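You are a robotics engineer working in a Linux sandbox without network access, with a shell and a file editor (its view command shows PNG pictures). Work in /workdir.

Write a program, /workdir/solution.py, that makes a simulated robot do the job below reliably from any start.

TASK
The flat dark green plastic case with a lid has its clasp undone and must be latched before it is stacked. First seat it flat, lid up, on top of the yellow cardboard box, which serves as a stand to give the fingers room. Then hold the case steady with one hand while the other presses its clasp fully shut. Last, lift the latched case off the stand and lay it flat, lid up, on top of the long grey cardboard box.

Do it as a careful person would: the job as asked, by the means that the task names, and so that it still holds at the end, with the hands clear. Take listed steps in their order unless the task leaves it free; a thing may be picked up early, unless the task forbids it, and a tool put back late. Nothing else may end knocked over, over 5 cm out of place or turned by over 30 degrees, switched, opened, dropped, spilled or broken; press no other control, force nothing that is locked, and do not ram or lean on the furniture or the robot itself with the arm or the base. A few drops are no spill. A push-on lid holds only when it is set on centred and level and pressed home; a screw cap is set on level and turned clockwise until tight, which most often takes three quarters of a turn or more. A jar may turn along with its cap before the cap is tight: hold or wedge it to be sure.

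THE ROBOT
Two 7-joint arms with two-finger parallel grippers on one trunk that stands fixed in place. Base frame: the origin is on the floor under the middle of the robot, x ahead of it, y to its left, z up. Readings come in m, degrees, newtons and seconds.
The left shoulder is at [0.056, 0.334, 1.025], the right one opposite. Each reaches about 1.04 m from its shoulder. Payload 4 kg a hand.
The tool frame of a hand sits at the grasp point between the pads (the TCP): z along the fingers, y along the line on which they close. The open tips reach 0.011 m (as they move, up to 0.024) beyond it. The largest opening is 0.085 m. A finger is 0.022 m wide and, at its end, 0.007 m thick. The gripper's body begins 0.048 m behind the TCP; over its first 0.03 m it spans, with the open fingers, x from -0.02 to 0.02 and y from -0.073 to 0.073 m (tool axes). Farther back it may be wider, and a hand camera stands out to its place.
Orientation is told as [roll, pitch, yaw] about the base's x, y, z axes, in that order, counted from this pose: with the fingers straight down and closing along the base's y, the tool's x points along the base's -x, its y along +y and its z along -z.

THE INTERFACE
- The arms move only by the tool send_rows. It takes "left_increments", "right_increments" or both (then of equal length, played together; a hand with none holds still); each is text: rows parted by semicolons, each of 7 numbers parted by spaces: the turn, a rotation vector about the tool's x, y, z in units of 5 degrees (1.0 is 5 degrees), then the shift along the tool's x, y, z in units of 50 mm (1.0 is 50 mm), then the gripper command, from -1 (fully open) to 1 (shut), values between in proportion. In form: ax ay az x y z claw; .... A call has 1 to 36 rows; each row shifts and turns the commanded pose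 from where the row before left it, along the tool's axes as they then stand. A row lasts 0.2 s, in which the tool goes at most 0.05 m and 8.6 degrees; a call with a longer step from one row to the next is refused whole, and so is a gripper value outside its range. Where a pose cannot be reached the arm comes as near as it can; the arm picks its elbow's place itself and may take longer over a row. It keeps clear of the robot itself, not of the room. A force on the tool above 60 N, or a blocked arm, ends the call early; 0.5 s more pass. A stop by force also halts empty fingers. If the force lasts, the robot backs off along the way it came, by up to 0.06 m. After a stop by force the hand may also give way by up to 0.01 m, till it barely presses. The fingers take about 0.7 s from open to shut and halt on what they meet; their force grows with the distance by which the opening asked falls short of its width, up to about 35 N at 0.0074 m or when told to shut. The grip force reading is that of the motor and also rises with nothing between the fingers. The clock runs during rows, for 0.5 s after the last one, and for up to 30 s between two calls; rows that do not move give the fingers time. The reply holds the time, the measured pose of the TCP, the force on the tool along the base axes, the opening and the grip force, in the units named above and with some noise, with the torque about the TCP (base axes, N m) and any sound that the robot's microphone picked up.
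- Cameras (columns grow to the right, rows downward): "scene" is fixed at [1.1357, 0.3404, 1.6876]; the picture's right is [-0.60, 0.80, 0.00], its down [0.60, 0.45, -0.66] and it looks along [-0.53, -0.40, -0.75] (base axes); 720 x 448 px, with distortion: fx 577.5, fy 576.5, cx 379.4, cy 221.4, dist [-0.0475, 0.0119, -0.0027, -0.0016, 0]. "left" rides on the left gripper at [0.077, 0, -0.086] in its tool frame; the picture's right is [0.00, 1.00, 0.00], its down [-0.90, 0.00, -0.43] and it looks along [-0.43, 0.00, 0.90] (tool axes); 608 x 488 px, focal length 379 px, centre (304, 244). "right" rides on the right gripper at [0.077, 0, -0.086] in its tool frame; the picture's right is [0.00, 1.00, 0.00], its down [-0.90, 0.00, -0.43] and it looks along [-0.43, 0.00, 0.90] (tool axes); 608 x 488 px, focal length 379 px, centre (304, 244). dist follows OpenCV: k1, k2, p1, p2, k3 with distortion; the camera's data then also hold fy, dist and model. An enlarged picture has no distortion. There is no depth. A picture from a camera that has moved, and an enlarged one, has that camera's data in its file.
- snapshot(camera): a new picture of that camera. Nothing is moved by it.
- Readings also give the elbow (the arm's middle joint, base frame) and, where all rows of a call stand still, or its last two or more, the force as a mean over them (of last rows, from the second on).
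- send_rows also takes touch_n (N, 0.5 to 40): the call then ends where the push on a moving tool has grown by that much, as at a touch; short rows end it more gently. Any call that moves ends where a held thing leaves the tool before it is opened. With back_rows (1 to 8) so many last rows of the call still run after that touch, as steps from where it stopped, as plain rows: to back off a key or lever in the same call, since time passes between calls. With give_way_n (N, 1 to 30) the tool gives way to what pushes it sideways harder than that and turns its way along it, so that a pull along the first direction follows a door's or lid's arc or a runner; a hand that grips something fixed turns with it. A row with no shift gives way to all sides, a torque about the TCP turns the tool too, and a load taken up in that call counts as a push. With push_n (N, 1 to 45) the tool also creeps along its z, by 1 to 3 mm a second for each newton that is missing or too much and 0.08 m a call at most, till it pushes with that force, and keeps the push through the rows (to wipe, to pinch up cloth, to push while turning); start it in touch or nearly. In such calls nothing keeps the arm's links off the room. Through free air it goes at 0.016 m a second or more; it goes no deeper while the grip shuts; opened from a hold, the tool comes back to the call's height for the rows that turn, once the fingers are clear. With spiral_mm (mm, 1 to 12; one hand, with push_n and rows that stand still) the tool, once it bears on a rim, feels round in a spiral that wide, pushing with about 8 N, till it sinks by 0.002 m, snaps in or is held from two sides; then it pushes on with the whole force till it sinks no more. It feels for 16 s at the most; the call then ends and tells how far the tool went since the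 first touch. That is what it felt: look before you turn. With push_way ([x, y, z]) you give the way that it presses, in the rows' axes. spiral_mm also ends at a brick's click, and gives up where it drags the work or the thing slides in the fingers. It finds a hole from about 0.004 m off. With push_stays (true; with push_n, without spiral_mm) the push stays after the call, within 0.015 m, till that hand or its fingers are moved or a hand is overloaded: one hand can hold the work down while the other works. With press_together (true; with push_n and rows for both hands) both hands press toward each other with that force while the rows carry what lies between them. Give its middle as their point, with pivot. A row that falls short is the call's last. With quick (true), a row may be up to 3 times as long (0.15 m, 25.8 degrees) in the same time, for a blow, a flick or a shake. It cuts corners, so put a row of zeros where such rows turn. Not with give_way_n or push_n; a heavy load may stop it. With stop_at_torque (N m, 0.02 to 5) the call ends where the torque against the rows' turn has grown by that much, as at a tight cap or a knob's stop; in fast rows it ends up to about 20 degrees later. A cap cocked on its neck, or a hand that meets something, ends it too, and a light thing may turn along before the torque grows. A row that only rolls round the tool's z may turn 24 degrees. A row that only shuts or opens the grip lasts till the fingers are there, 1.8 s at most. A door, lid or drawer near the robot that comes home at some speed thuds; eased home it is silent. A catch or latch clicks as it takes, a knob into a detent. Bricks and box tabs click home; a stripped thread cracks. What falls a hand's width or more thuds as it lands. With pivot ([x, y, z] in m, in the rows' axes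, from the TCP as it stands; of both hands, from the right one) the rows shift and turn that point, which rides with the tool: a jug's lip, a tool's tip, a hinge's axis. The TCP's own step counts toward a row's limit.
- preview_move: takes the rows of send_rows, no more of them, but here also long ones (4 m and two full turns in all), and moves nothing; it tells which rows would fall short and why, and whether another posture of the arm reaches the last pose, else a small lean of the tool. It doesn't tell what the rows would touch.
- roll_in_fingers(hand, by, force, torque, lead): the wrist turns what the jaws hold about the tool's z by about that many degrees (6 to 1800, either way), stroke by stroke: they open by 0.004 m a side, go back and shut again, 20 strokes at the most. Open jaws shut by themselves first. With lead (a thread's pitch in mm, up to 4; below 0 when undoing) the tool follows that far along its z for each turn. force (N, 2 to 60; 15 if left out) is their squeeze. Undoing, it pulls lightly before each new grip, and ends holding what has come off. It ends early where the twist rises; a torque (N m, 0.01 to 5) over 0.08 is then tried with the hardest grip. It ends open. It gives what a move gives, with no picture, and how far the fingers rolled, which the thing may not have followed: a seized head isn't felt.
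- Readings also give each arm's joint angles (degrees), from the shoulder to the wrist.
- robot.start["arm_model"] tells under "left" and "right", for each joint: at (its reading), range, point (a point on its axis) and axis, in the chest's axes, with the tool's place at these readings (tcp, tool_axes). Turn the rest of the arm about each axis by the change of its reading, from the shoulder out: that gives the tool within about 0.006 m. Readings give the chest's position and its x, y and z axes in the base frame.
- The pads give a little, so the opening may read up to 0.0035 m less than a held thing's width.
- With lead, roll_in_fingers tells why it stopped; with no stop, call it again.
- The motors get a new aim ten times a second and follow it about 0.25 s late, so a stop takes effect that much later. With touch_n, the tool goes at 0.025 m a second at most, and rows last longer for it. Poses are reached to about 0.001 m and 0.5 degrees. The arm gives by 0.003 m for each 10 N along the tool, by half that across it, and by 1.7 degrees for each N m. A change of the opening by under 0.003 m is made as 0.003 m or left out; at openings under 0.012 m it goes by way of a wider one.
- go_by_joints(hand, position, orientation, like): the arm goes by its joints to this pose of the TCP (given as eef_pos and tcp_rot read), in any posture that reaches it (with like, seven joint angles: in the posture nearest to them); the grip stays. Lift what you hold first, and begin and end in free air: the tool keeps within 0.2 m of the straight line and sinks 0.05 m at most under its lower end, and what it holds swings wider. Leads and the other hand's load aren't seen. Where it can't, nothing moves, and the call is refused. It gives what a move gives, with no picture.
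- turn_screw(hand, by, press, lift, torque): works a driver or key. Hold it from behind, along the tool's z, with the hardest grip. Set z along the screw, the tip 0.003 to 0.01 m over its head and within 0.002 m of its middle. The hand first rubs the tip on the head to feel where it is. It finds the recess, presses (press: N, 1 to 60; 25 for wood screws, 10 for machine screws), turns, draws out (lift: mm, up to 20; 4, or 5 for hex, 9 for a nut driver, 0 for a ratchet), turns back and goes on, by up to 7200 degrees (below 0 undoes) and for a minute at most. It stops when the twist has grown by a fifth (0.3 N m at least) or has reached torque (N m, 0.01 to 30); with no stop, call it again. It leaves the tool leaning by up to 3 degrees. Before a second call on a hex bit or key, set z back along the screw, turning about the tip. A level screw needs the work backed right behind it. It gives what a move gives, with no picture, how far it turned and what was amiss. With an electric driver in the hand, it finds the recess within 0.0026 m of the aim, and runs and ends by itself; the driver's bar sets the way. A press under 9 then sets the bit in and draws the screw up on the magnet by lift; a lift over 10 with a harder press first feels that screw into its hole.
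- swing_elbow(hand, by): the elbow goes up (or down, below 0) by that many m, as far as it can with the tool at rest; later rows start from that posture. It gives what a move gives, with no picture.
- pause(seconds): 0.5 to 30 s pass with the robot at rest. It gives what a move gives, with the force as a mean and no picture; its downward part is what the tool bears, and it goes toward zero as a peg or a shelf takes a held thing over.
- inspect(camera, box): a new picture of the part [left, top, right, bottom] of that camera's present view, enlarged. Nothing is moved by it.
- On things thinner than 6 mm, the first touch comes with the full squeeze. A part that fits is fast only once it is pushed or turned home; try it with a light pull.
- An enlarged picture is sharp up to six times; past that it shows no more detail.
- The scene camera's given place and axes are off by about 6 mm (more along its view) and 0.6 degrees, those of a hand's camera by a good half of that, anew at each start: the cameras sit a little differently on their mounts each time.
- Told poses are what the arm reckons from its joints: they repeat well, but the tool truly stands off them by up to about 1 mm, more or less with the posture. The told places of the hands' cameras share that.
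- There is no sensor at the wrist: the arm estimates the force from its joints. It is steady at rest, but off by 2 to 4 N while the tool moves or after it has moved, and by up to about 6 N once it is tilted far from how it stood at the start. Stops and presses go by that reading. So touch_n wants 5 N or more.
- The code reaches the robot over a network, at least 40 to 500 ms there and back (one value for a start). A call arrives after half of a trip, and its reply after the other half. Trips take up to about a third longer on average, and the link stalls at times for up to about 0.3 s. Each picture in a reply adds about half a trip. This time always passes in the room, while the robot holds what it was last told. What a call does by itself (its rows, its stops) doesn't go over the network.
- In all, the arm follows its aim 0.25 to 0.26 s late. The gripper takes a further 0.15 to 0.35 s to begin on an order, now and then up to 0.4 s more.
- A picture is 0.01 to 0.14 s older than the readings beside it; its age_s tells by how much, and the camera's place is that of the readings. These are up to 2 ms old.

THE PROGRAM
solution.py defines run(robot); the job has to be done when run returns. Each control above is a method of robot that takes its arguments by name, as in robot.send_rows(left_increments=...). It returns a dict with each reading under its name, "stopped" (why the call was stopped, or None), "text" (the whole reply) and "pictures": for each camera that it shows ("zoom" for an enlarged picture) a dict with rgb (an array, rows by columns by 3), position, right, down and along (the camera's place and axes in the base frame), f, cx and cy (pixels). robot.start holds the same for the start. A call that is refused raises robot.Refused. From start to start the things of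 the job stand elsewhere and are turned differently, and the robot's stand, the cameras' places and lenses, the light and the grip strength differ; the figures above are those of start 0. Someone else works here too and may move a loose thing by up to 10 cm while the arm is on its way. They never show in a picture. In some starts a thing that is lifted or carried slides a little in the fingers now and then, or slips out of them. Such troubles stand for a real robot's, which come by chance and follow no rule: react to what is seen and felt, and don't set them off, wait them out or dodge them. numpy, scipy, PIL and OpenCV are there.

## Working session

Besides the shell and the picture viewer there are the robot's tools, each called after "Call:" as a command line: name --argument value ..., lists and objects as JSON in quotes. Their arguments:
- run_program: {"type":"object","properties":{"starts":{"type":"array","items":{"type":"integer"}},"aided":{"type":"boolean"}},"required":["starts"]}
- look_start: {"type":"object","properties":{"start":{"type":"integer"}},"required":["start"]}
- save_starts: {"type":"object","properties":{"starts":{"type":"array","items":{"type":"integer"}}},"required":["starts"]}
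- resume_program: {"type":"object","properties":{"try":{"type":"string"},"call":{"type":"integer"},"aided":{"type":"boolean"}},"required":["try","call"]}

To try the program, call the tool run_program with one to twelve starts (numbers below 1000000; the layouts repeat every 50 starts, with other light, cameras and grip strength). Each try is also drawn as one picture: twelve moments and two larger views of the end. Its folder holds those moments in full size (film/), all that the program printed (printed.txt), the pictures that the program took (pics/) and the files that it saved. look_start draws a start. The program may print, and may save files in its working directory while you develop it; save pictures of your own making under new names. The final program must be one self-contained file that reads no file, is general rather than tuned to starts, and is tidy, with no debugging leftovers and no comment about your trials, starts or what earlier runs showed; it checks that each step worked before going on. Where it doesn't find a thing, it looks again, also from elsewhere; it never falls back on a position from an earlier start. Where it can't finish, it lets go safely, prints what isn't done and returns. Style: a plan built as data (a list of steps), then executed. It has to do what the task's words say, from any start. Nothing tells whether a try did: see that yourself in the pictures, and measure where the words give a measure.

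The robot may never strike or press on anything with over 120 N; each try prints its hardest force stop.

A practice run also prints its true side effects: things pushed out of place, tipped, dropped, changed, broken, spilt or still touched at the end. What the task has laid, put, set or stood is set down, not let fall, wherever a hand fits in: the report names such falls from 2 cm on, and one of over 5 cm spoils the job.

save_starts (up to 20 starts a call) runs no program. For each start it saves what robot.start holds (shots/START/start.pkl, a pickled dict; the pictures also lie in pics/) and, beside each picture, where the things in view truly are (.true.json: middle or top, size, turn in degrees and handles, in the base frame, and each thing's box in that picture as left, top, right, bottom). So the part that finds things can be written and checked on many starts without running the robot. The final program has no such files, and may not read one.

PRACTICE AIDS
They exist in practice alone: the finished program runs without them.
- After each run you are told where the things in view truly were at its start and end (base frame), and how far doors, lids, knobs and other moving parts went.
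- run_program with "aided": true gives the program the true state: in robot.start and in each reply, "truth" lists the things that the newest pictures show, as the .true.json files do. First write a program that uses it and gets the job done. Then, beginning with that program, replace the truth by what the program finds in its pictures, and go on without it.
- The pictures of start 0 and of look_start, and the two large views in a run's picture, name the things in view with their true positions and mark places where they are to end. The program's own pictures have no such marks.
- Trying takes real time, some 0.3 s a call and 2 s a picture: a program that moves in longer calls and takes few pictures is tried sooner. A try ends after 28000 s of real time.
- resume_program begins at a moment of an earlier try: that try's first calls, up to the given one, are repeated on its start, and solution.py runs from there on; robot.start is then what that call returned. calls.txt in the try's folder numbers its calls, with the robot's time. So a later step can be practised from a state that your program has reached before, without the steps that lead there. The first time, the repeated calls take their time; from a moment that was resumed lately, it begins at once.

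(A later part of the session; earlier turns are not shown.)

View /workdir/dev/m0.png

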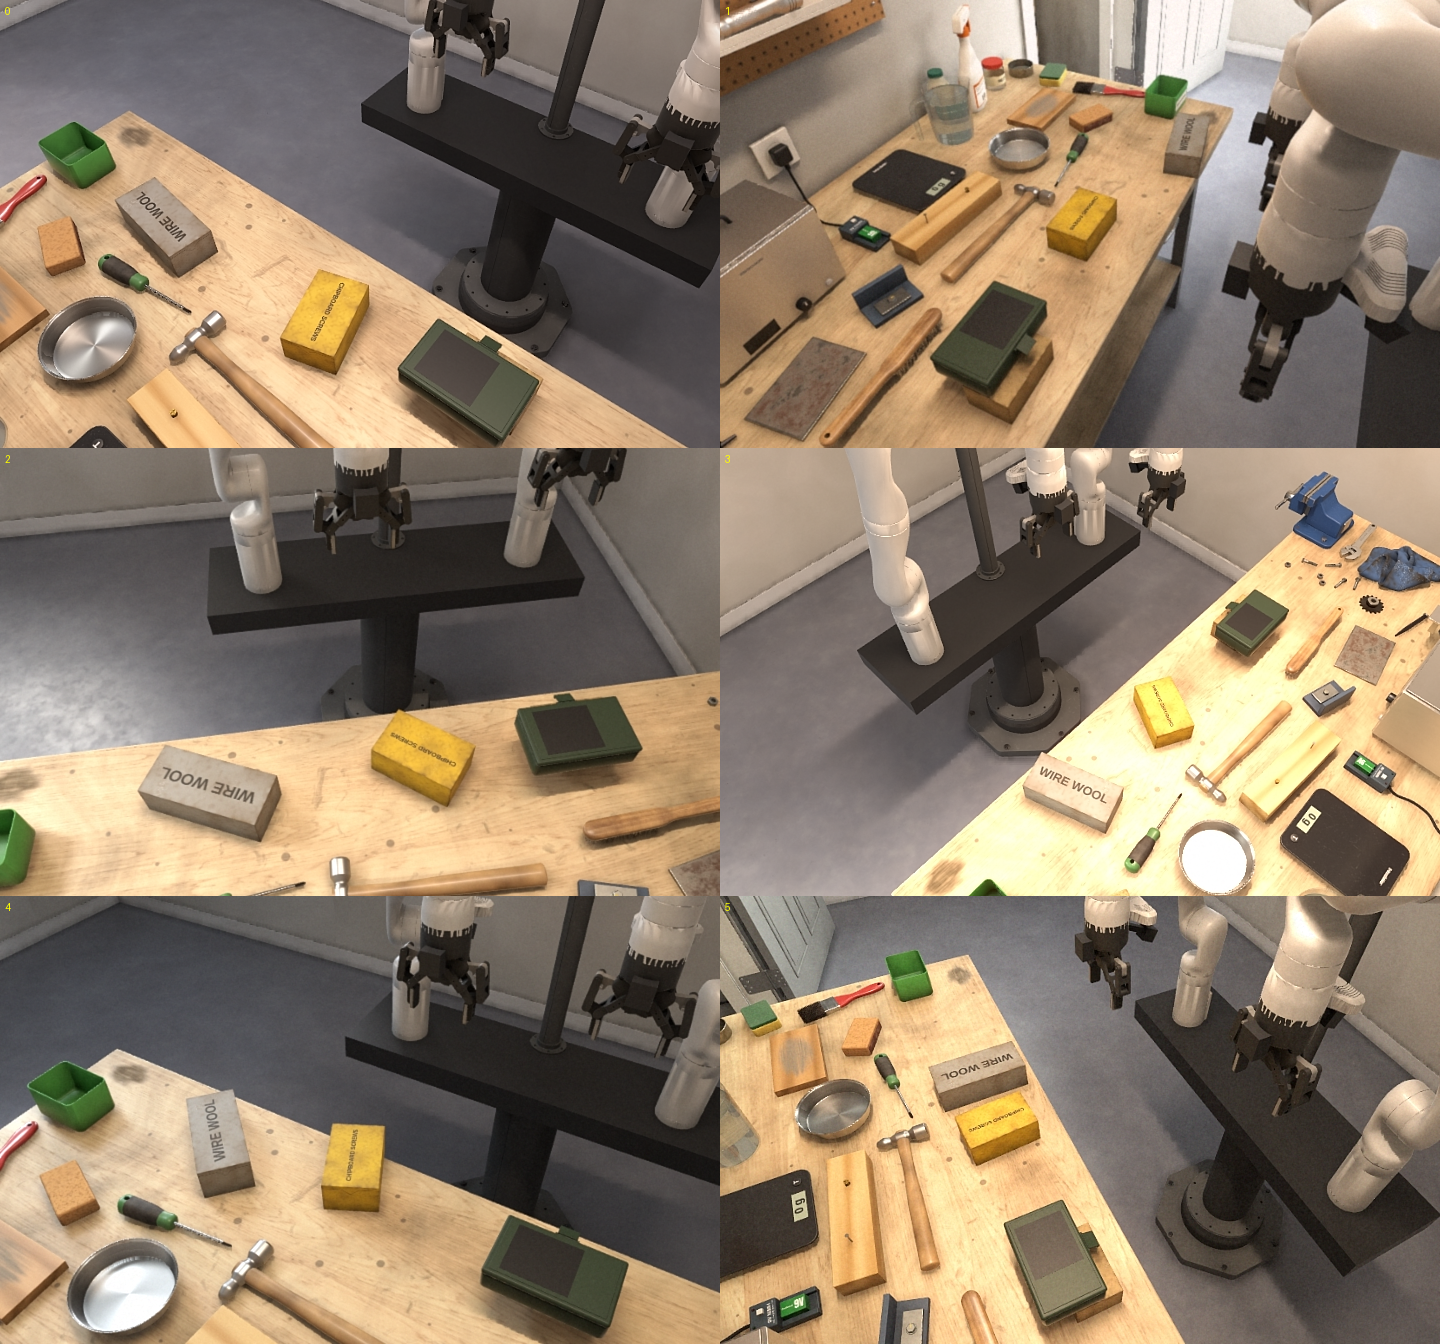

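View /workdir/dev/m6.png

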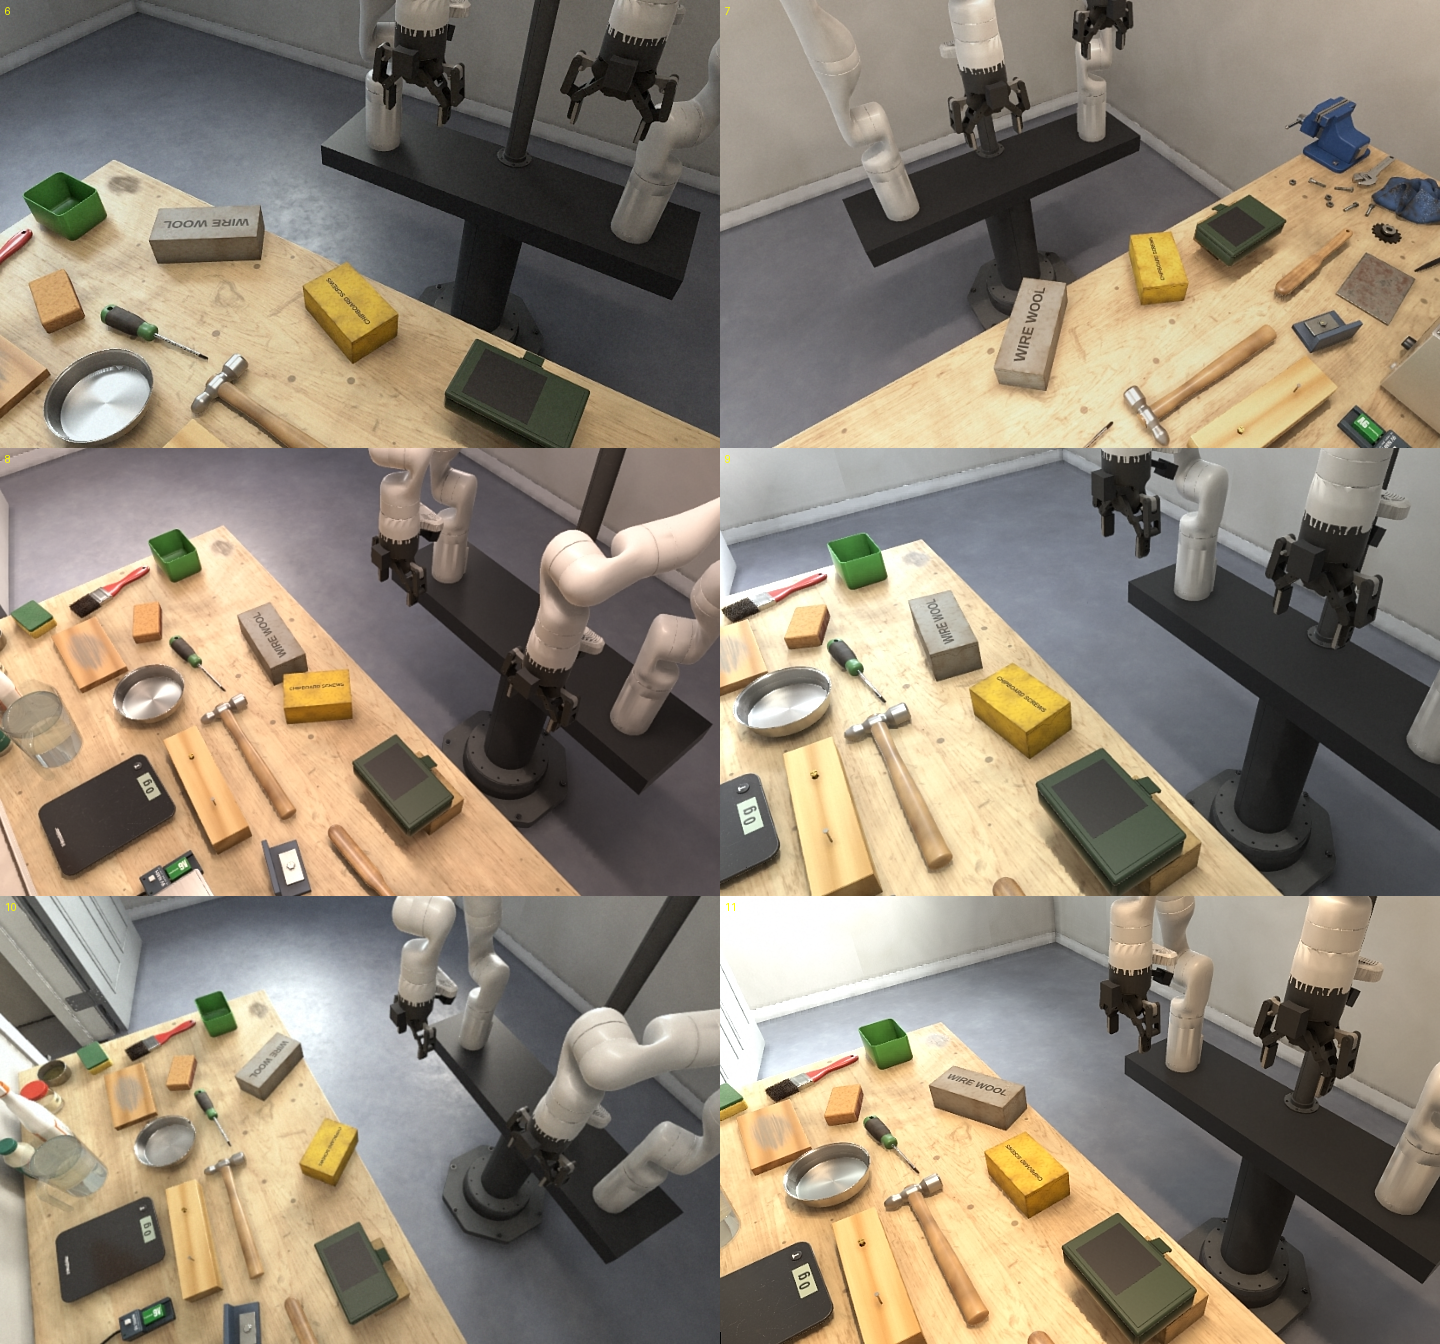

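```bash
cd /workdir; cat > dev/lib0.py <<'E'
import numpy as np, pickle, json
from scipy.spatial.transform import Rotation as Rot
R0=np.diag([-1.,1,-1])
def rmat(rpy): return Rot.from_euler('xyz',rpy,degrees=True).as_matrix()@R0
def rpy(R): return Rot.from_matrix(R@R0).as_euler('xyz',degrees=True)
def level(theta,side):
    return rmat([90,0,theta-90]) if side>0 else rmat([-90,0,theta+90])
def rows(p0,Ra,p1,Rb,grip,step=0.04,turn=8.0,n=None):
    rv=Rot.from_matrix(Ra.T@Rb).as_rotvec()
    if n is None: n=max(1,int(np.ceil(max(np.linalg.norm(p1-p0)/step,np.degrees(np.linalg.norm(rv))/turn))))
    out=[];R=Ra
    for i in range(n):
        d=R.T@(p1-p0)/n
        out.append([*(np.degrees(rv)/n/5),*(d/0.05),grip])
        R=R@Rot.from_rotvec(rv/n).as_matrix()
    return out
def txt(r): return '; '.join(' '.join(f'{v:.5f}' for v in x) for x in r)
class Bot:
    def __init__(s,robot):
        s.r=robot; s.last=robot.start; s.grip={'left':-1,'right':-1}
    def pose(s,h): return np.array(s.last[h+'_eef_pos']),rmat(s.last[h+'_tcp_rot'])
    def show(s,h,tag=''):
        l=s.last
        print(tag,h,'t',l['time_s'],'p',l[h+'_eef_pos'],'r',l[h+'_tcp_rot'],'F',l[h+'_contact_force'],'T',l[h+'_torque'],'w',l[h+'_grip_width'],l[h+'_grip_force'],'q',l[h+'_joint angles'],'stop',l['stopped'],{k:v for k,v in l.items() if 'sound' in k})
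    def move(s,h,p,R=None,grip=None,step=0.04,turn=8.0,tag='',**kw):
        p0,Ra=s.pose(h)
        if R is None: R=Ra
        if grip is not None: s.grip[h]=grip
        rr=rows(p0,Ra,np.array(p,float),R,s.grip[h],step,turn)
        for i in range(0,len(rr),36):
            s.last=s.r.send_rows(**{h+'_increments':txt(rr[i:i+36])},**kw)
            if s.last['stopped']: break
        s.show(h,tag); return s.last
    def joints(s,h,p,R,**kw):
        s.last=s.r.go_by_joints(hand=h,position=list(map(float,p)),orientation=list(map(float,rpy(R))),**kw); s.show(h,'joints')
def truth(rep):
    return {t['name']:t for t in rep['truth']}
E
cat > dev/e1.py <<'E'
def run(robot):
    b=Bot(robot); T=truth(robot.start)
    c=np.array(T['green parts case']['centre'])
    b.move('left',c+[-0.03,0,0.17],rmat([0,0,0]))
    print(b.last['text']); print(b.last.keys(), b.last['pictures'].keys())
    r=robot.snapshot(camera='left'); print(r['text'], r.keys())
    b.move('left',c+[-0.06,0,0.08],rmat([0,-15,0]))
    robot.snapshot(camera='left')
    b.move('left',c+[-0.2,0.15,0.2],rmat([0,0,0]))
    b.move('right',c+[-0.25,-0.1,0.15],level(20,1))
    b.move('right',c+[-0.2,-0.1,0.005],level(20,1))
    robot.snapshot(camera='right')
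    robot.snapshot(camera='scene')
    b.move('right',c+[-0.11,-0.065,0.005],level(0,1))
    robot.snapshot(camera='right')
    robot.snapshot(camera='scene')
    r=robot.preview_move(right_increments='0 0 0 0 0 10 -1'); print(r)
E
cat dev/lib0.py dev/e1.py > solution.py
```

```text
(no output)
```

Call:
run_program --starts '[1]' --aided true

```text
start 1: the program ran to its end; ended at 16 s after 13 calls; force stops 0; side effects: none; picture: runs/003_start1/film.png
truly, at the start (base frame, m): green parts case middle [0.769, 0.215, 0.93], turned -90.0 degrees; chipboard screw box middle [0.784, -0.122, 0.89], turned 89.0 degrees; green case clasp middle [0.705, 0.215, 0.949], turned to 70.0 degrees (shut 0.0, open 80.0); wire wool box middle [0.682, -0.495, 0.891], turned -80.0 degrees; green case lid middle [0.77, 0.215, 0.95], turned to -0.0 degrees (shut 0.0, open 170.0); coach bolt box middle [0.73, 0.235, 0.887], turned -90.0 degrees
truly, at the end (base frame, m): green parts case middle [0.769, 0.215, 0.93], turned -90.0 degrees; chipboard screw box middle [0.784, -0.122, 0.89], turned 89.0 degrees; green case clasp middle [0.705, 0.215, 0.949], turned to 70.0 degrees (shut 0.0, open 80.0); wire wool box middle [0.682, -0.495, 0.891], turned -80.0 degrees; coach bolt box middle [0.73, 0.235, 0.887], turned -90.0 degrees; green case lid middle [0.77, 0.215, 0.95], turned to -0.0 degrees (shut 0.0, open 170.0); wire brush middle [0.906, 0.32, 0.88], turned -88.0 degrees; bracket bolt middle [1.007, 0.202, 0.882], turned to 0.0 degrees (shut 0.0, open 200.0); clamp bracket middle [1.015, 0.2, 0.885], turned -107.0 degrees; hammer middle [0.948, -0.04, 0.876], turned -93.0 degrees; started nail middle [1.06, 0.03, 0.911], slid to 0.0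 (shut 0.0, open 0.024); pine batten middle [1.055, -0.03, 0.882], turned -95.0 degrees; steel plate middle [1.02, 0.39, 0.863], turned -81.0 degrees
truly, parts that move: green case clasp turns from 0 (shut) to 80 (open) degrees: 70 at the start, 70 to 70 on the way, 70 at the end; green case lid turns from 0 (shut) to 170 (open) degrees: -0 at the start, -0 to -0 on the way, -0 at the end; bracket bolt turns from 0 (shut) to 200 (open) degrees: 0 at the start, 0 to 0 on the way, 0 at the end; left workbench drawer slides from 0 (shut) to 544 (open) mm: 0 at the start, 0 to 0 on the way, 0 at the end; ultrasonic bath timer knob turns from 0 (shut) to 270 (open) degrees: 0 at the start, 0 to 0 on the way, 0 at the end; started nail slides from 0 (shut) to 24 (open) mm: 0 at the start, 0 to 0 on the way, 0 at the end; ultrasonic bath power button slides from 0 (shut) to 2 (open) mm: -0 at the start, -0 to -0 on the way, -0 at the end
 114.0] stop None {}
{'stopped': None, 'text': 'right hand would fall short: row 1 (row 1: joint 4 at its end (1 is at the shoulder); short by 0.239 m and 0.0 degrees; no clear posture reaches the last pose from here)', 'right hand would fall short': 'row 1 (row 1: joint 4 at its end (1 is at the shoulder); short by 0.239 m and 0.0 degrees; no clear posture reaches the last pose from here)', 'truth': [{'name': 'green parts case', 'centre': [0.769, 0.215, 0.93], 'size': [0.17, 0.108, 0.03], 'yaw': -90.0, 'tilt': 0, 'foot_top_z': [0.915, 0.945]}, {'name': 'chipboard screw box', 'centre': [0.784, -0.122, 0.89], 'size': [0.14, 0.09, 0.06], 'yaw': 89.0, 'tilt': 0, 'foot_top_z': [0.86, 0.92]}, {'name': 'green case clasp', 'centre': [0.705, 0.215, 0.949], 'handles': [[0.698, 0.215, 0.948]], 'moves': 'turns', 'axis': [0.0, 1.0, 0.0], 'pivot': [0.716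, 0.215, 0.95], 'now': 70.0, 'shut_open': [0.0, 80.0]}, {'name': 'wire wool box', 'centre': [0.682, -0.495, 0.891], 'size': [0.19, 0.085, 0.062], 'yaw': -80.0, 'tilt': 0, 'foot_top_z': [0.86, 0.922]}, {'name': 'coach bolt box', 'centre': [0.73, 0.235, 0.887], 'size': [0.13, 0.08, 0.055], 'yaw': -90.0, 'tilt': 0, 'foot_top_z': [0.86, 0.915]}, {'name': 'green case lid', 'centre': [0.77, 0.215, 0.95], 'handles': [[0.718, 0.26, 0.95]], 'moves': 'turns', 'axis': [0.0, 1.0, 0.0], 'pivot': [0.823, 0.215, 0.945], 'now': -0.0, 'shut_open': [0.0, 170.0]}, {'name': 'wire brush', 'centre': [0.906, 0.32, 0.88], 'size': [0.266, 0.03, 0.04], 'yaw': -88.0, 'tilt': 0, 'foot_top_z': [0.86, 0.9], 'handles': [[0.903, 0.396, 0.893]]}, {'name': 'bracket bolt', 'centre': [1.007, 0.202, 0.882], 'moves': 'turns', 'axis': [0.0, 0.0, -1.0], 'pivot': [1.007, 0.202, 0.88], 'now': 0.0, 'shut_open': [0.0, 200.0]}, {'name': 'clamp bracket', 'centre': [1.015, 0.2, 0.885], 'size': [0.1, 0.06, 0.05], 'yaw': -107.0, 'tilt': 0, 'foot_top_z': [0.86, 0.91]}, {'name': 'hammer', 'centre': [0.948, -0.04, 0.876], 'size': [0.31, 0.106, 0.031], 'yaw': -93.0, 'tilt': 0, 'foot_top_z': [0.86, 0.891], 'handles': [[0.952, 0.029, 0.873]]}, {'name': 'started nail', 'centre': [1.06, 0.03, 0.911], 'moves': 'slides', 'axis': [0.0, 0.0, -1.0], 'now': 0.0, 'shut_open': [0.0, 0.024]}, {'name': 'pine batten', 'centre': [1.055, -0.03, 0.882], 'size': [0.26, 0.07, 0.045], 'yaw': -95.0, 'tilt': 0, 'foot_top_z': [0.86, 0.905]}, {'name': 'steel plate', 'centre': [1.02, 0.39, 0.863], 'size': [0.16, 0.11, 0.006], 'yaw': -81.0, 'tilt': 0, 'foot_top_z': [0.86, 0.866]}], 'pictures': {}}
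```

```bash
cd /workdir; ls runs/003_start1 runs/003_start1/*/; cat runs/003_start1/calls.txt | cut -c1-200; cut -c1-420 runs/003_start1/printed.txt
```

```text
runs/003_start1:
calls.txt
film
film.png
pics
printed.txt
solution.py

runs/003_start1/film/:
00_0s.png
01_0s.png
02_8s.png
03_8s.png
04_13s.png
05_13s.png
06_15s.png
07_15s.png
08_16s.png
09_16s.png
10_16s.png
11_16s.png

runs/003_start1/pics/:
000_left.json
000_left.png
000_right.json
000_right.png
000_scene.json
000_scene.png
002_left.json
002_left.png
004_left.json
004_left.png
010_right.json
010_right.png
011_scene.json
011_scene.png
013_right.json
013_right.png
014_scene.json
014_scene.png
1 3.1 s send_rows
2 3.1 s snapshot
3 4.9 s send_rows
4 5.0 s snapshot
5 7.6 s send_rows
6 13.1 s send_rows
7 14.5 s send_rows
8 14.6 s snapshot
9 14.7 s snapshot
10 16.0 s send_rows
11 16.1 s snapshot
12 16.3 s snapshot
13 16.4 s preview_move
 left t 3.1 p [0.6671, 0.2198, 1.1134] r [-0.1, -0.2, -0.1] F [2.1, 0.4, -0.2] T [-0.03, 0.28, 0.06] w 0.0851 0.0 q [10.1, 53.9, -0.7, 7.6, 0.6, 118.3, 169.9] stop None {}
time_s: 3.1
left_eef_pos: [0.6671, 0.2198, 1.1134]
left_tcp_rot: [-0.1, -0.2, -0.1]
left_contact_force: [2.1, 0.4, -0.2]
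left_torque: [-0.03, 0.28, 0.06]
left_grip_width: 0.0851
left_grip_force: 0.0
left_joint angles: [10.1, 53.9, -0.7, 7.6, 0.6, 118.3, 169.9]
left_elbow: [0.3959, 0.276, 1.2729]
left hand out of reach, approached as far as the arm can: row 8 (row 8: joint 6 at its end (1 is at the shoulder); short by 0.034 m and 0.0 degrees)
right_eef_pos: [0.4417, -0.1295, 1.0931]
right_tcp_rot: [0.0, -0.1, 0.0]
right_contact_force: [-0.5, 0.4, 0.1]
right_torque: [-0.05, -0.06, -0.03]
right_grip_width: 0.0851
right_grip_force: 0.0
right_joint angles: [5.0, 19.3, -33.0, 77.7, 10.4, 86.0, 142.8]
right_elbow: [0.1961, -0.325, 1.423]
left joints allow a turn about the tool's z of: [0.0, -340.0]
chest position: [0.0001, 0.0001, 1.0249]
chest axes: [[1.0, 0.0, 0.0], [0.0, 1.0, 0.0], [0.0, 0.0, 1.0]]
dict_keys(['stopped', 'text', 'time_s', 'left_eef_pos', 'left_tcp_rot', 'left_contact_force', 'left_torque', 'left_grip_width', 'left_grip_force', 'left_joint angles', 'left_elbow', 'left hand out of reach, approached as far as the arm can', 'right_eef_pos', 'right_tcp_rot', 'right_contact_force', 'right_torque', 'right_grip_width', 'right_grip_force', 'right_joint angles', 'right_elbow', "left joints allow a turn ab
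taken dict_keys(['stopped', 'text', 'taken', 'truth', 'pictures'])
 left t 4.9 p [0.7084, 0.2151, 1.0111] r [0.1, -15.0, 0.0] F [0.4, -0.3, 0.2] T [-0.11, 0.09, -0.25] w 0.0851 0.0 q [6.4, 40.2, -10.9, 57.3, 11.4, 68.7, 163.3] stop None {}
 left t 7.6 p [0.5702, 0.3648, 1.1288] r [-0.1, 0.1, 0.2] F [2.6, 0.1, -1.5] T [-0.09, 0.44, 0.07] w 0.0851 0.0 q [-16.7, 30.7, -26.7, 52.8, 13.3, 99.0, 175.2] stop None {}
 right t 13.1 p [0.5186, 0.1153, 1.0807] r [90.1, 0.2, -69.9] F [0.9, -1.0, 2.4] T [0.05, 0.06, 0.17] w 0.0851 0.1 q [85.4, 38.7, 30.9, 120.3, -45.4, -59.2, 93.3] stop None {}
 right t 14.5 p [0.5698, 0.1141, 0.9347] r [90.2, -0.2, -70.0] F [0.3, -0.9, 4.6] T [-0.19, 0.37, 0.21] w 0.0851 0.0 q [76.2, 61.7, 27.4, 114.3, -41.3, -69.0, 76.8] stop None {}
 right t 16.0 p [0.6583, 0.1496, 0.9345] r [90.0, -0.3, -90.4] F [-1.3, -2.1, 3.4] T [0.15, 0.37, 0.29] w 0.0851 0.1 q [73.6, 68.7, 27.0, 80.4, -78.4, -55.9, 114.0] stop None {}
{'stopped': None, 'text': 'right hand would fall short: row 1 (row 1: joint 4 at its end (1 is at the shoulder); short by 0.239 m and 0.0 degrees; no clear posture reaches the last pose from here)', 'right hand would fall short': 'row 1 (row 1: joint 4 at its end (1 is at the shoulder); short by 0.239 m and 0.0 degrees; no clear posture reaches the last pose from here)', 'truth': [{'name': 'green parts case', 'centre
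```

View /workdir/runs/003_start1/film.png

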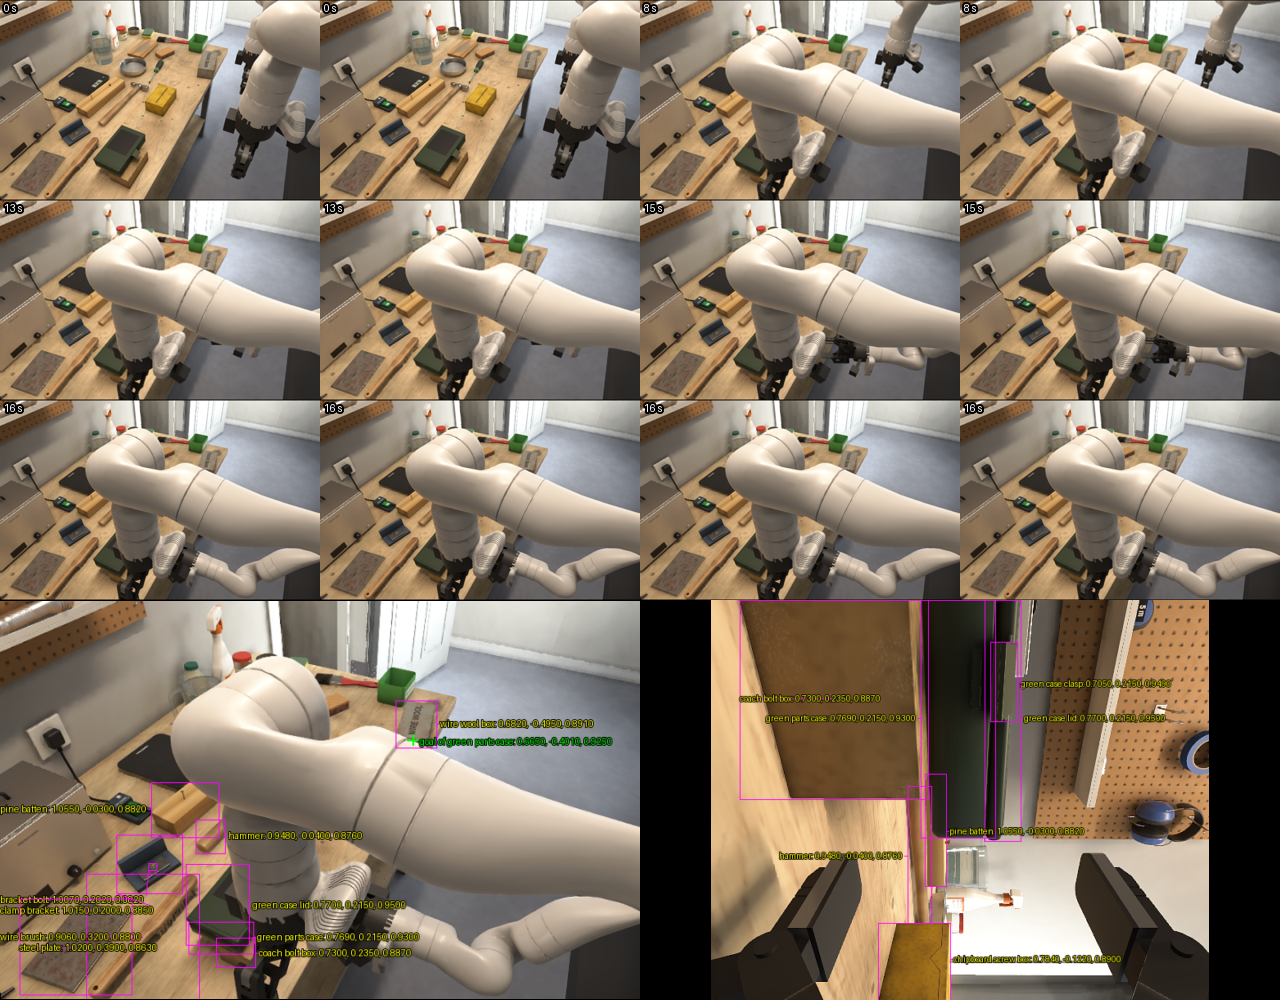

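```bash
cd /workdir; cat > dev/mont.py <<'E'
import sys
from PIL import Image, ImageDraw
out=sys.argv[1]; cols=int(sys.argv[2]); sc=float(sys.argv[3]); fs=sys.argv[4:]
ims=[]
for f in fs:
    rot=0
    if '@' in f: f,r=f.split('@'); rot=int(r)
    im=Image.open(f).convert('RGB')
    if rot: im=im.rotate(rot,expand=True)
    im=im.resize((int(im.width*sc),int(im.height*sc)),Image.LANCZOS); ImageDraw.Draw(im).text((3,3),f[-38:],fill=(255,255,0)); ims.append(im)
w=max(i.width for i in ims);h=max(i.height for i in ims)
W=Image.new('RGB',(w*cols,h*((len(ims)+cols-1)//cols)))
for j,im in enumerate(ims): W.paste(im,((j%cols)*w,(j//cols)*h))
W.save(out)
E
P=runs/003_start1/pics; python3 dev/mont.py dev/a.png 2 1 $P/002_left.png $P/004_left.png $P/010_right.png@90 $P/013_right.png@90
```

```text
(no output)
```

View /workdir/dev/a.png

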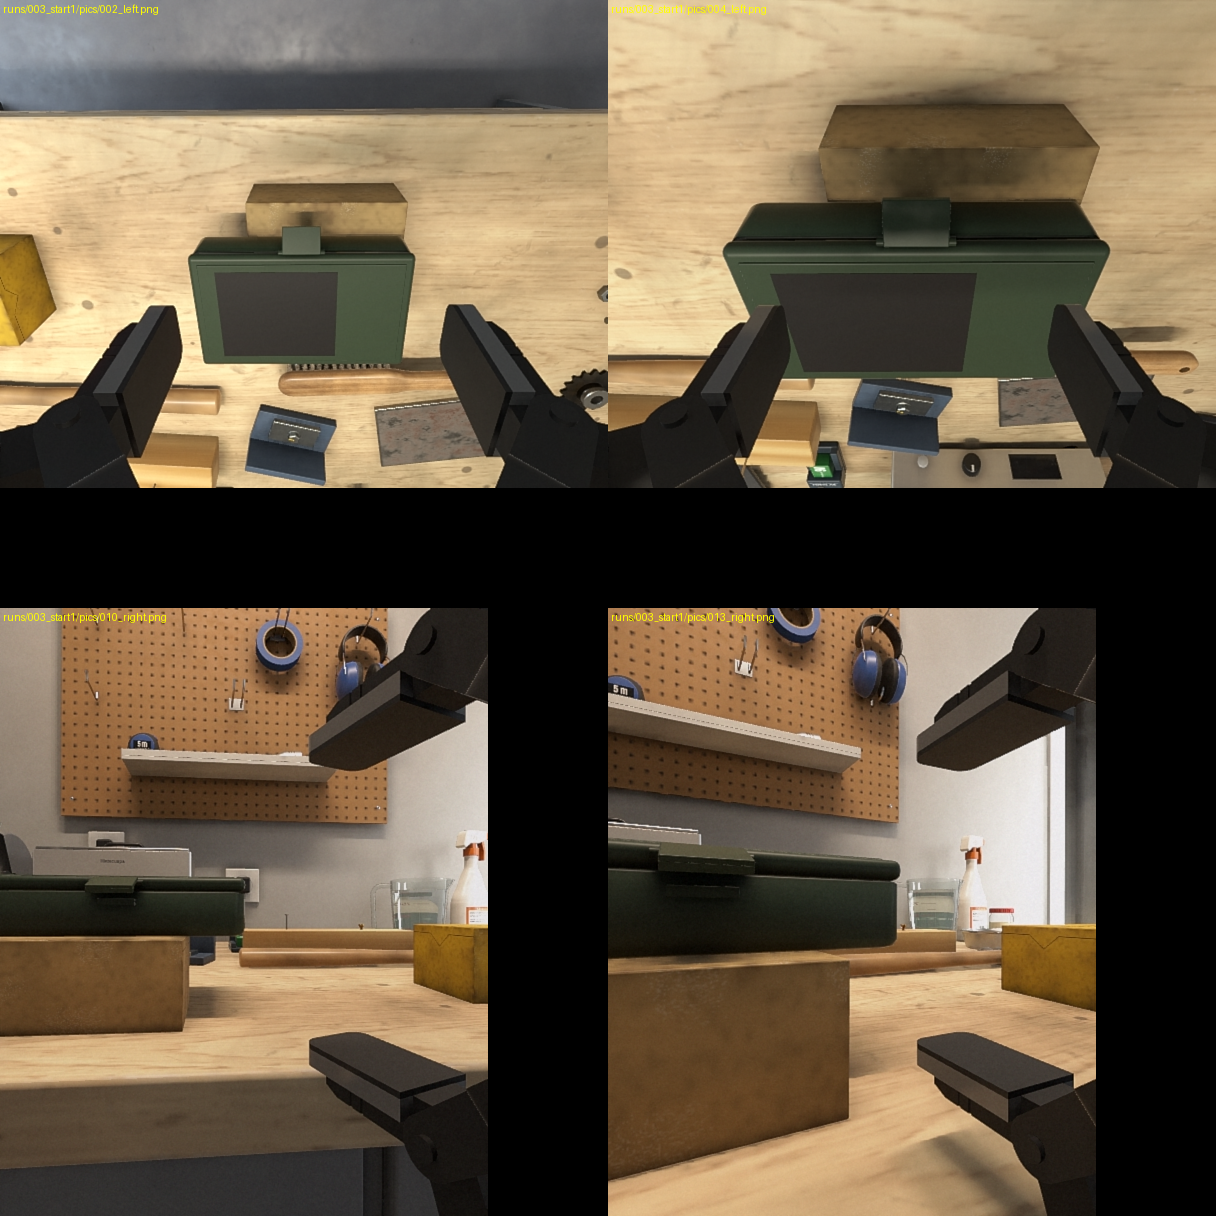

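```bash
cd /workdir; cat > dev/proj.py <<'E'
import json, numpy as np, cv2
def cam(f):
    c=json.load(open(f.replace('.png','.json'))); 
    for k in ('position','right','down','along'): c[k]=np.array(c[k])
    c['rgb']=cv2.imread(f)[:,:,::-1].copy(); return c
def proj(c,P):
    d=np.atleast_2d(P)-c['position']; z=d@c['along']; x=d@c['right']/z; y=d@c['down']/z
    if 'dist' in c:
        k1,k2,p1,p2,k3=c['dist']; r=x*x+y*y; g=1+k1*r+k2*r*r+k3*r**3
        x,y=x*g+2*p1*x*y+p2*(r+2*x*x),y*g+p1*(r+2*y*y)+2*p2*x*y
    return np.stack([c['cx']+c['f']*x,c['cy']+c.get('fy',c['f'])*y],-1)
def boxpts(ce,sz,yaw):
    a=np.radians(yaw);R=np.array([[np.cos(a),-np.sin(a),0],[np.sin(a),np.cos(a),0],[0,0,1]])
    return np.array([np.array(ce)+R@(np.array(sz)*[i,j,k]/2) for i in(-1,1) for j in(-1,1) for k in(-1,1)])
def draw(im,c,P,col,s=1):
    u=(proj(c,P)+0.0)*s
    for a in range(8):
        for b in (1,2,4):
            if not a&b and (P[a]-c['position'])@c['along']>0.02 and (P[a|b]-c['position'])@c['along']>0.02: cv2.line(im,tuple(np.int32(u[a]*8)),tuple(np.int32(u[a|b]*8)),col,1,cv2.LINE_AA,3)
E
cat > dev/t1.py <<'E'
import sys; sys.path.insert(0,'dev')
from proj import *
out=[]
for f in ['002_left','004_left','010_right','013_right']:
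    c=cam(f'runs/003_start1/pics/{f}.png'); im=cv2.resize(np.uint8(255*(c['rgb']/255)**0.7),None,fx=1.3,fy=1.3,interpolation=cv2.INTER_CUBIC)
    draw(im,c,boxpts([0.769,0.215,0.93],[.17,.108,.03],-90),(255,0,0),1.3)
    draw(im,c,boxpts([0.769,0.215,0.95],[.17,.108,.01],-90),(255,255,0),1.3)
    draw(im,c,boxpts([0.73,0.235,0.8875],[.13,.08,.055],-90),(0,0,255),1.3)
    draw(im,c,boxpts([0.784,-.122,0.89],[.14,.09,.06],89),(0,0,255),1.3)
    out.append(im)
cv2.imwrite('dev/a.png',np.vstack([np.hstack(out[:2]),np.hstack(out[2:])])[:,:,::-1])
E
python3 dev/t1.py
```

```text
(no output)
```

View /workdir/dev/a.png

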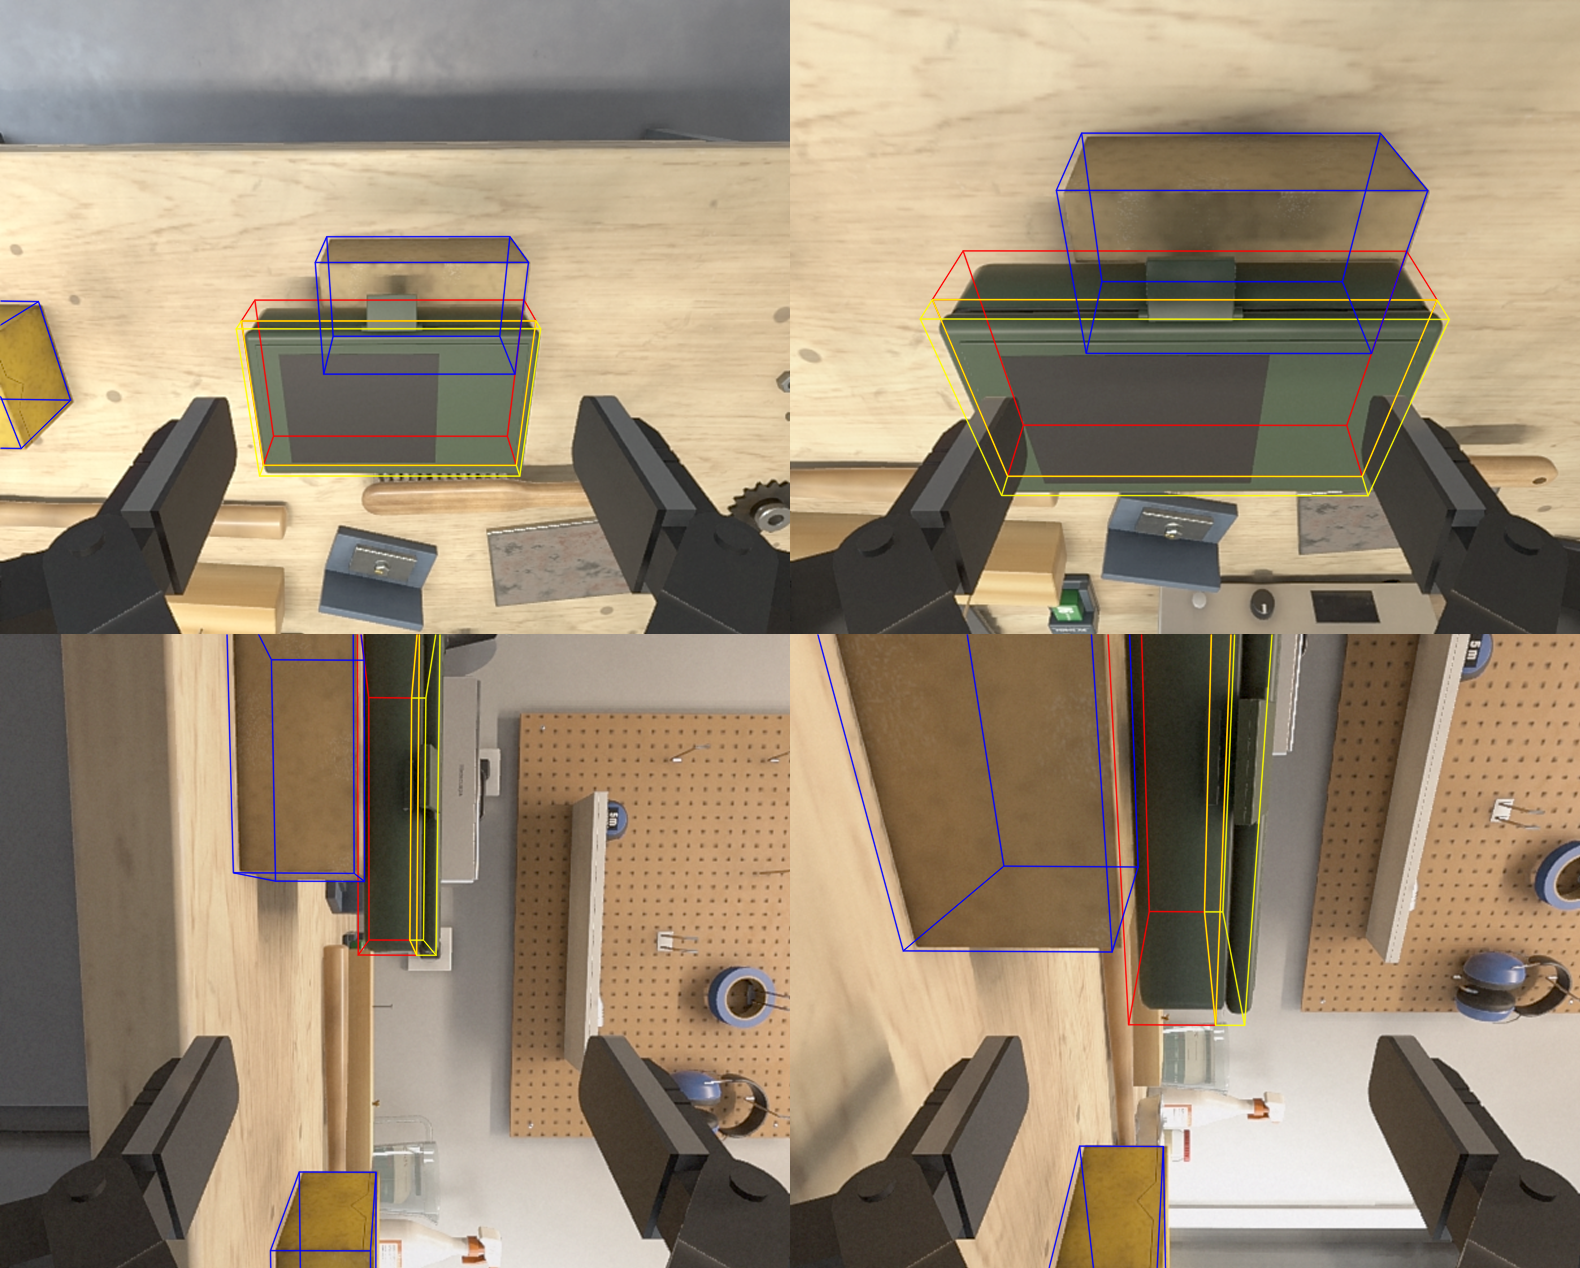

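```bash
cd /workdir; cat > dev/e2.py <<'E'
def g(w): return 1-2*w/0.085
def st(b,tag):
    T=truth(b.r.snapshot(camera='right'))
    for n in T:
        if n in('green parts case','chipboard screw box','green case clasp','coach bolt box','green case lid'): print('    ',tag,n,{k:v for k,v in T[n].items() if k in('centre','yaw','tilt','now','pivot')})
    return T
def run(robot):
    b=Bot(robot); T=truth(robot.start)
    c=np.array(T['green parts case']['centre'])+[0.001,0,0.005]
    Y=np.array(T['chipboard screw box']['centre'])
    b.move('left',[0.4,0.45,1.15])
    th=15; R=level(th,1); d=R[:,2]
    G=c+[-0.025,-0.066,0]
    b.move('right',G-0.2*d+[0,0,0.12],R,grip=g(0.066))
    b.move('right',G-0.1*d+[0,0,0.004])
    b.move('right',G+[0,0,0.003],touch_n=8)
    st(b,'pre')
    b.last=robot.pause(seconds=1); b.show('right','empty')
    b.move('right',G,grip=g(0.05))
    b.move('right',G,grip=1)
    st(b,'gripped')
    b.move('right',G+[0,0,0.05],step=0.01)
    b.last=robot.pause(seconds=1); b.show('right','lifted')
    st(b,'lifted')
    P=Y+[0,-0.022,0.05]+(G-c)
    b.move('right',P+[0,0,0.04],step=0.025)
    b.last=robot.pause(seconds=1); b.show('right','above')
    st(b,'above')
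    b.move('right',P+[0,0,-0.01],touch_n=6,step=0.004)
    st(b,'down')
    b.move('right',b.pose('right')[0],grip=g(0.066))
    st(b,'released')
    b.move('right',P,grip=1)
    T=st(b,'regripped')
E
cat dev/lib0.py dev/e2.py > solution.py
```

```text
(no output)
```

Call:
run_program --starts '[24]' --aided true

```text
start 24: the program ran to its end; ended at 40 s after 21 calls; force stops 0; side effects: green case is still touched; green case lid is still touched; picture: runs/004_start24/film.png
truly, at the start (base frame, m): green parts case middle [0.719, 0.215, 0.93], turned -90.0 degrees; chipboard screw box middle [0.75, -0.1, 0.89], turned 175.0 degrees; green case clasp middle [0.655, 0.215, 0.949], turned to 70.0 degrees (shut 0.0, open 80.0); wire wool box middle [0.662, -0.304, 0.891], turned 6.0 degrees; green case lid middle [0.72, 0.215, 0.95], turned to -0.0 degrees (shut 0.0, open 170.0); coach bolt box middle [0.68, 0.235, 0.887], turned -90.0 degrees
truly, at the end (base frame, m): green parts case middle [0.75, -0.121, 0.935], turned -90.0 degrees; chipboard screw box middle [0.75, -0.1, 0.89], turned 175.0 degrees; green case clasp middle [0.687, -0.121, 0.954], turned to 70.0 degrees (shut 0.0, open 80.0); wire wool box middle [0.662, -0.304, 0.891], turned 6.0 degrees; green case lid middle [0.752, -0.121, 0.955], turned to -0.0 degrees (shut 0.0, open 170.0); hammer middle [0.898, -0.04, 0.876], turned -93.0 degrees; cross screwdriver middle [0.875, -0.33, 0.875], turned 98.0 degrees; right workbench drawer middle [0.829, -0.319, 0.735], slid to 0.0 (shut 0.0, open 0.544); steel parts dish middle [1.0, -0.3, 0.881], turned -90.0 degrees; pine batten middle [1.005, -0.03, 0.882], turned -95.0 degrees; big nut middle [0.65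, 0.53, 0.864], turned -50.0 degrees; sanding block middle [0.915, -0.525, 0.875], turned -114.0 degrees; long bolt middle [0.692, 0.581, 0.865], turned 20.0 degrees; coach bolt box middle [0.68, 0.235, 0.887], turned -90.0 degrees
truly, parts that move: green case clasp turns from 0 (shut) to 80 (open) degrees: 70 at the start, 70 to 70 on the way, 70 at the end; green case lid turns from 0 (shut) to 170 (open) degrees: -0 at the start, -0 to -0 on the way, -0 at the end; left workbench drawer slides from 0 (shut) to 544 (open) mm: 0 at the start, 0 to 0 on the way, 0 at the end; bracket bolt turns from 0 (shut) to 200 (open) degrees: 0 at the start, 0 to 0 on the way, 0 at the end; right workbench drawer slides from 0 (shut) to 544 (open) mm: 0 at the start, 0 to 0 on the way, 0 at the end
 {'centre': [0.75, -0.1, 0.89], 'yaw': 175.0, 'tilt': 0}
     above green case clasp {'centre': [0.687, -0.121, 0.996], 'pivot': [0.698, -0.121, 0.997], 'now': 70.0}
     above green case lid {'centre': [0.752, -0.121, 0.997], 'pivot': [0.804, -0.121, 0.992], 'now': -0.0}
     above coach bolt box {'centre': [0.68, 0.235, 0.887], 'yaw': -90.0, 'tilt': 0}
 right t 36.2 p [0.7256, -0.1886, 0.9393] r [90.2, 0.5, -75.2] F [-0.9, -2.1, 0.3] T [-0.5, 0.48, 0.1] w 0.0413 30.0 q [34.8, 63.3, 35.4, 120.4, -2.1, -87.7, 58.4] stop stopped in row 13 (right hand): the force on the tool changed by as much as was asked; the commanded pose now lies on the row's line, as far along as the tool got {}
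     down green parts case {'centre': [0.75, -0.122, 0.936], 'yaw': -90.0, 'tilt': 1}
     down chipboard screw box {'centre': [0.75, -0.1, 0.89], 'yaw': 175.0, 'tilt': 0}
     down green case clasp {'centre': [0.686, -0.123, 0.954], 'pivot': [0.697, -0.123, 0.956], 'now': 70.0}
     down green case lid {'centre': [0.751, -0.122, 0.956], 'pivot': [0.803, -0.122, 0.951], 'now': -0.0}
     down coach bolt box {'centre': [0.68, 0.235, 0.887], 'yaw': -90.0, 'tilt': 0}
 right t 37.8 p [0.7254, -0.1886, 0.9392] r [90.4, -0.1, -75.2] F [-0.4, -2.0, 0.4] T [-0.38, 0.24, 0.14] w 0.066 0.0 q [34.9, 63.5, 35.6, 120.4, -2.2, -88.0, 58.8] stop None {}
     released green parts case {'centre': [0.75, -0.122, 0.935], 'yaw': -90.0, 'tilt': 0}
     released chipboard screw box {'centre': [0.75, -0.1, 0.89], 'yaw': 175.0, 'tilt': 0}
     released green case clasp {'centre': [0.686, -0.122, 0.954], 'pivot': [0.697, -0.122, 0.955], 'now': 70.0}
     released green case lid {'centre': [0.751, -0.122, 0.955], 'pivot': [0.803, -0.121, 0.95], 'now': -0.0}
     released coach bolt box {'centre': [0.68, 0.235, 0.887], 'yaw': -90.0, 'tilt': 0}
 right t 39.8 p [0.7252, -0.1879, 0.9399] r [90.0, -0.3, -75.2] F [-0.3, -2.0, 0.3] T [-0.21, 0.15, 0.16] w 0.0408 31.1 q [35.2, 63.1, 35.7, 120.6, -2.0, -87.3, 59.0] stop None {}
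     regripped green parts case {'centre': [0.75, -0.121, 0.935], 'yaw': -90.0, 'tilt': 0}
     regripped chipboard screw box {'centre': [0.75, -0.1, 0.89], 'yaw': 175.0, 'tilt': 0}
     regripped green case clasp {'centre': [0.687, -0.121, 0.954], 'pivot': [0.698, -0.121, 0.956], 'now': 70.0}
     regripped green case lid {'centre': [0.752, -0.121, 0.955], 'pivot': [0.804, -0.121, 0.95], 'now': -0.0}
     regripped coach bolt box {'centre': [0.68, 0.235, 0.887], 'yaw': -90.0, 'tilt': 0}
```

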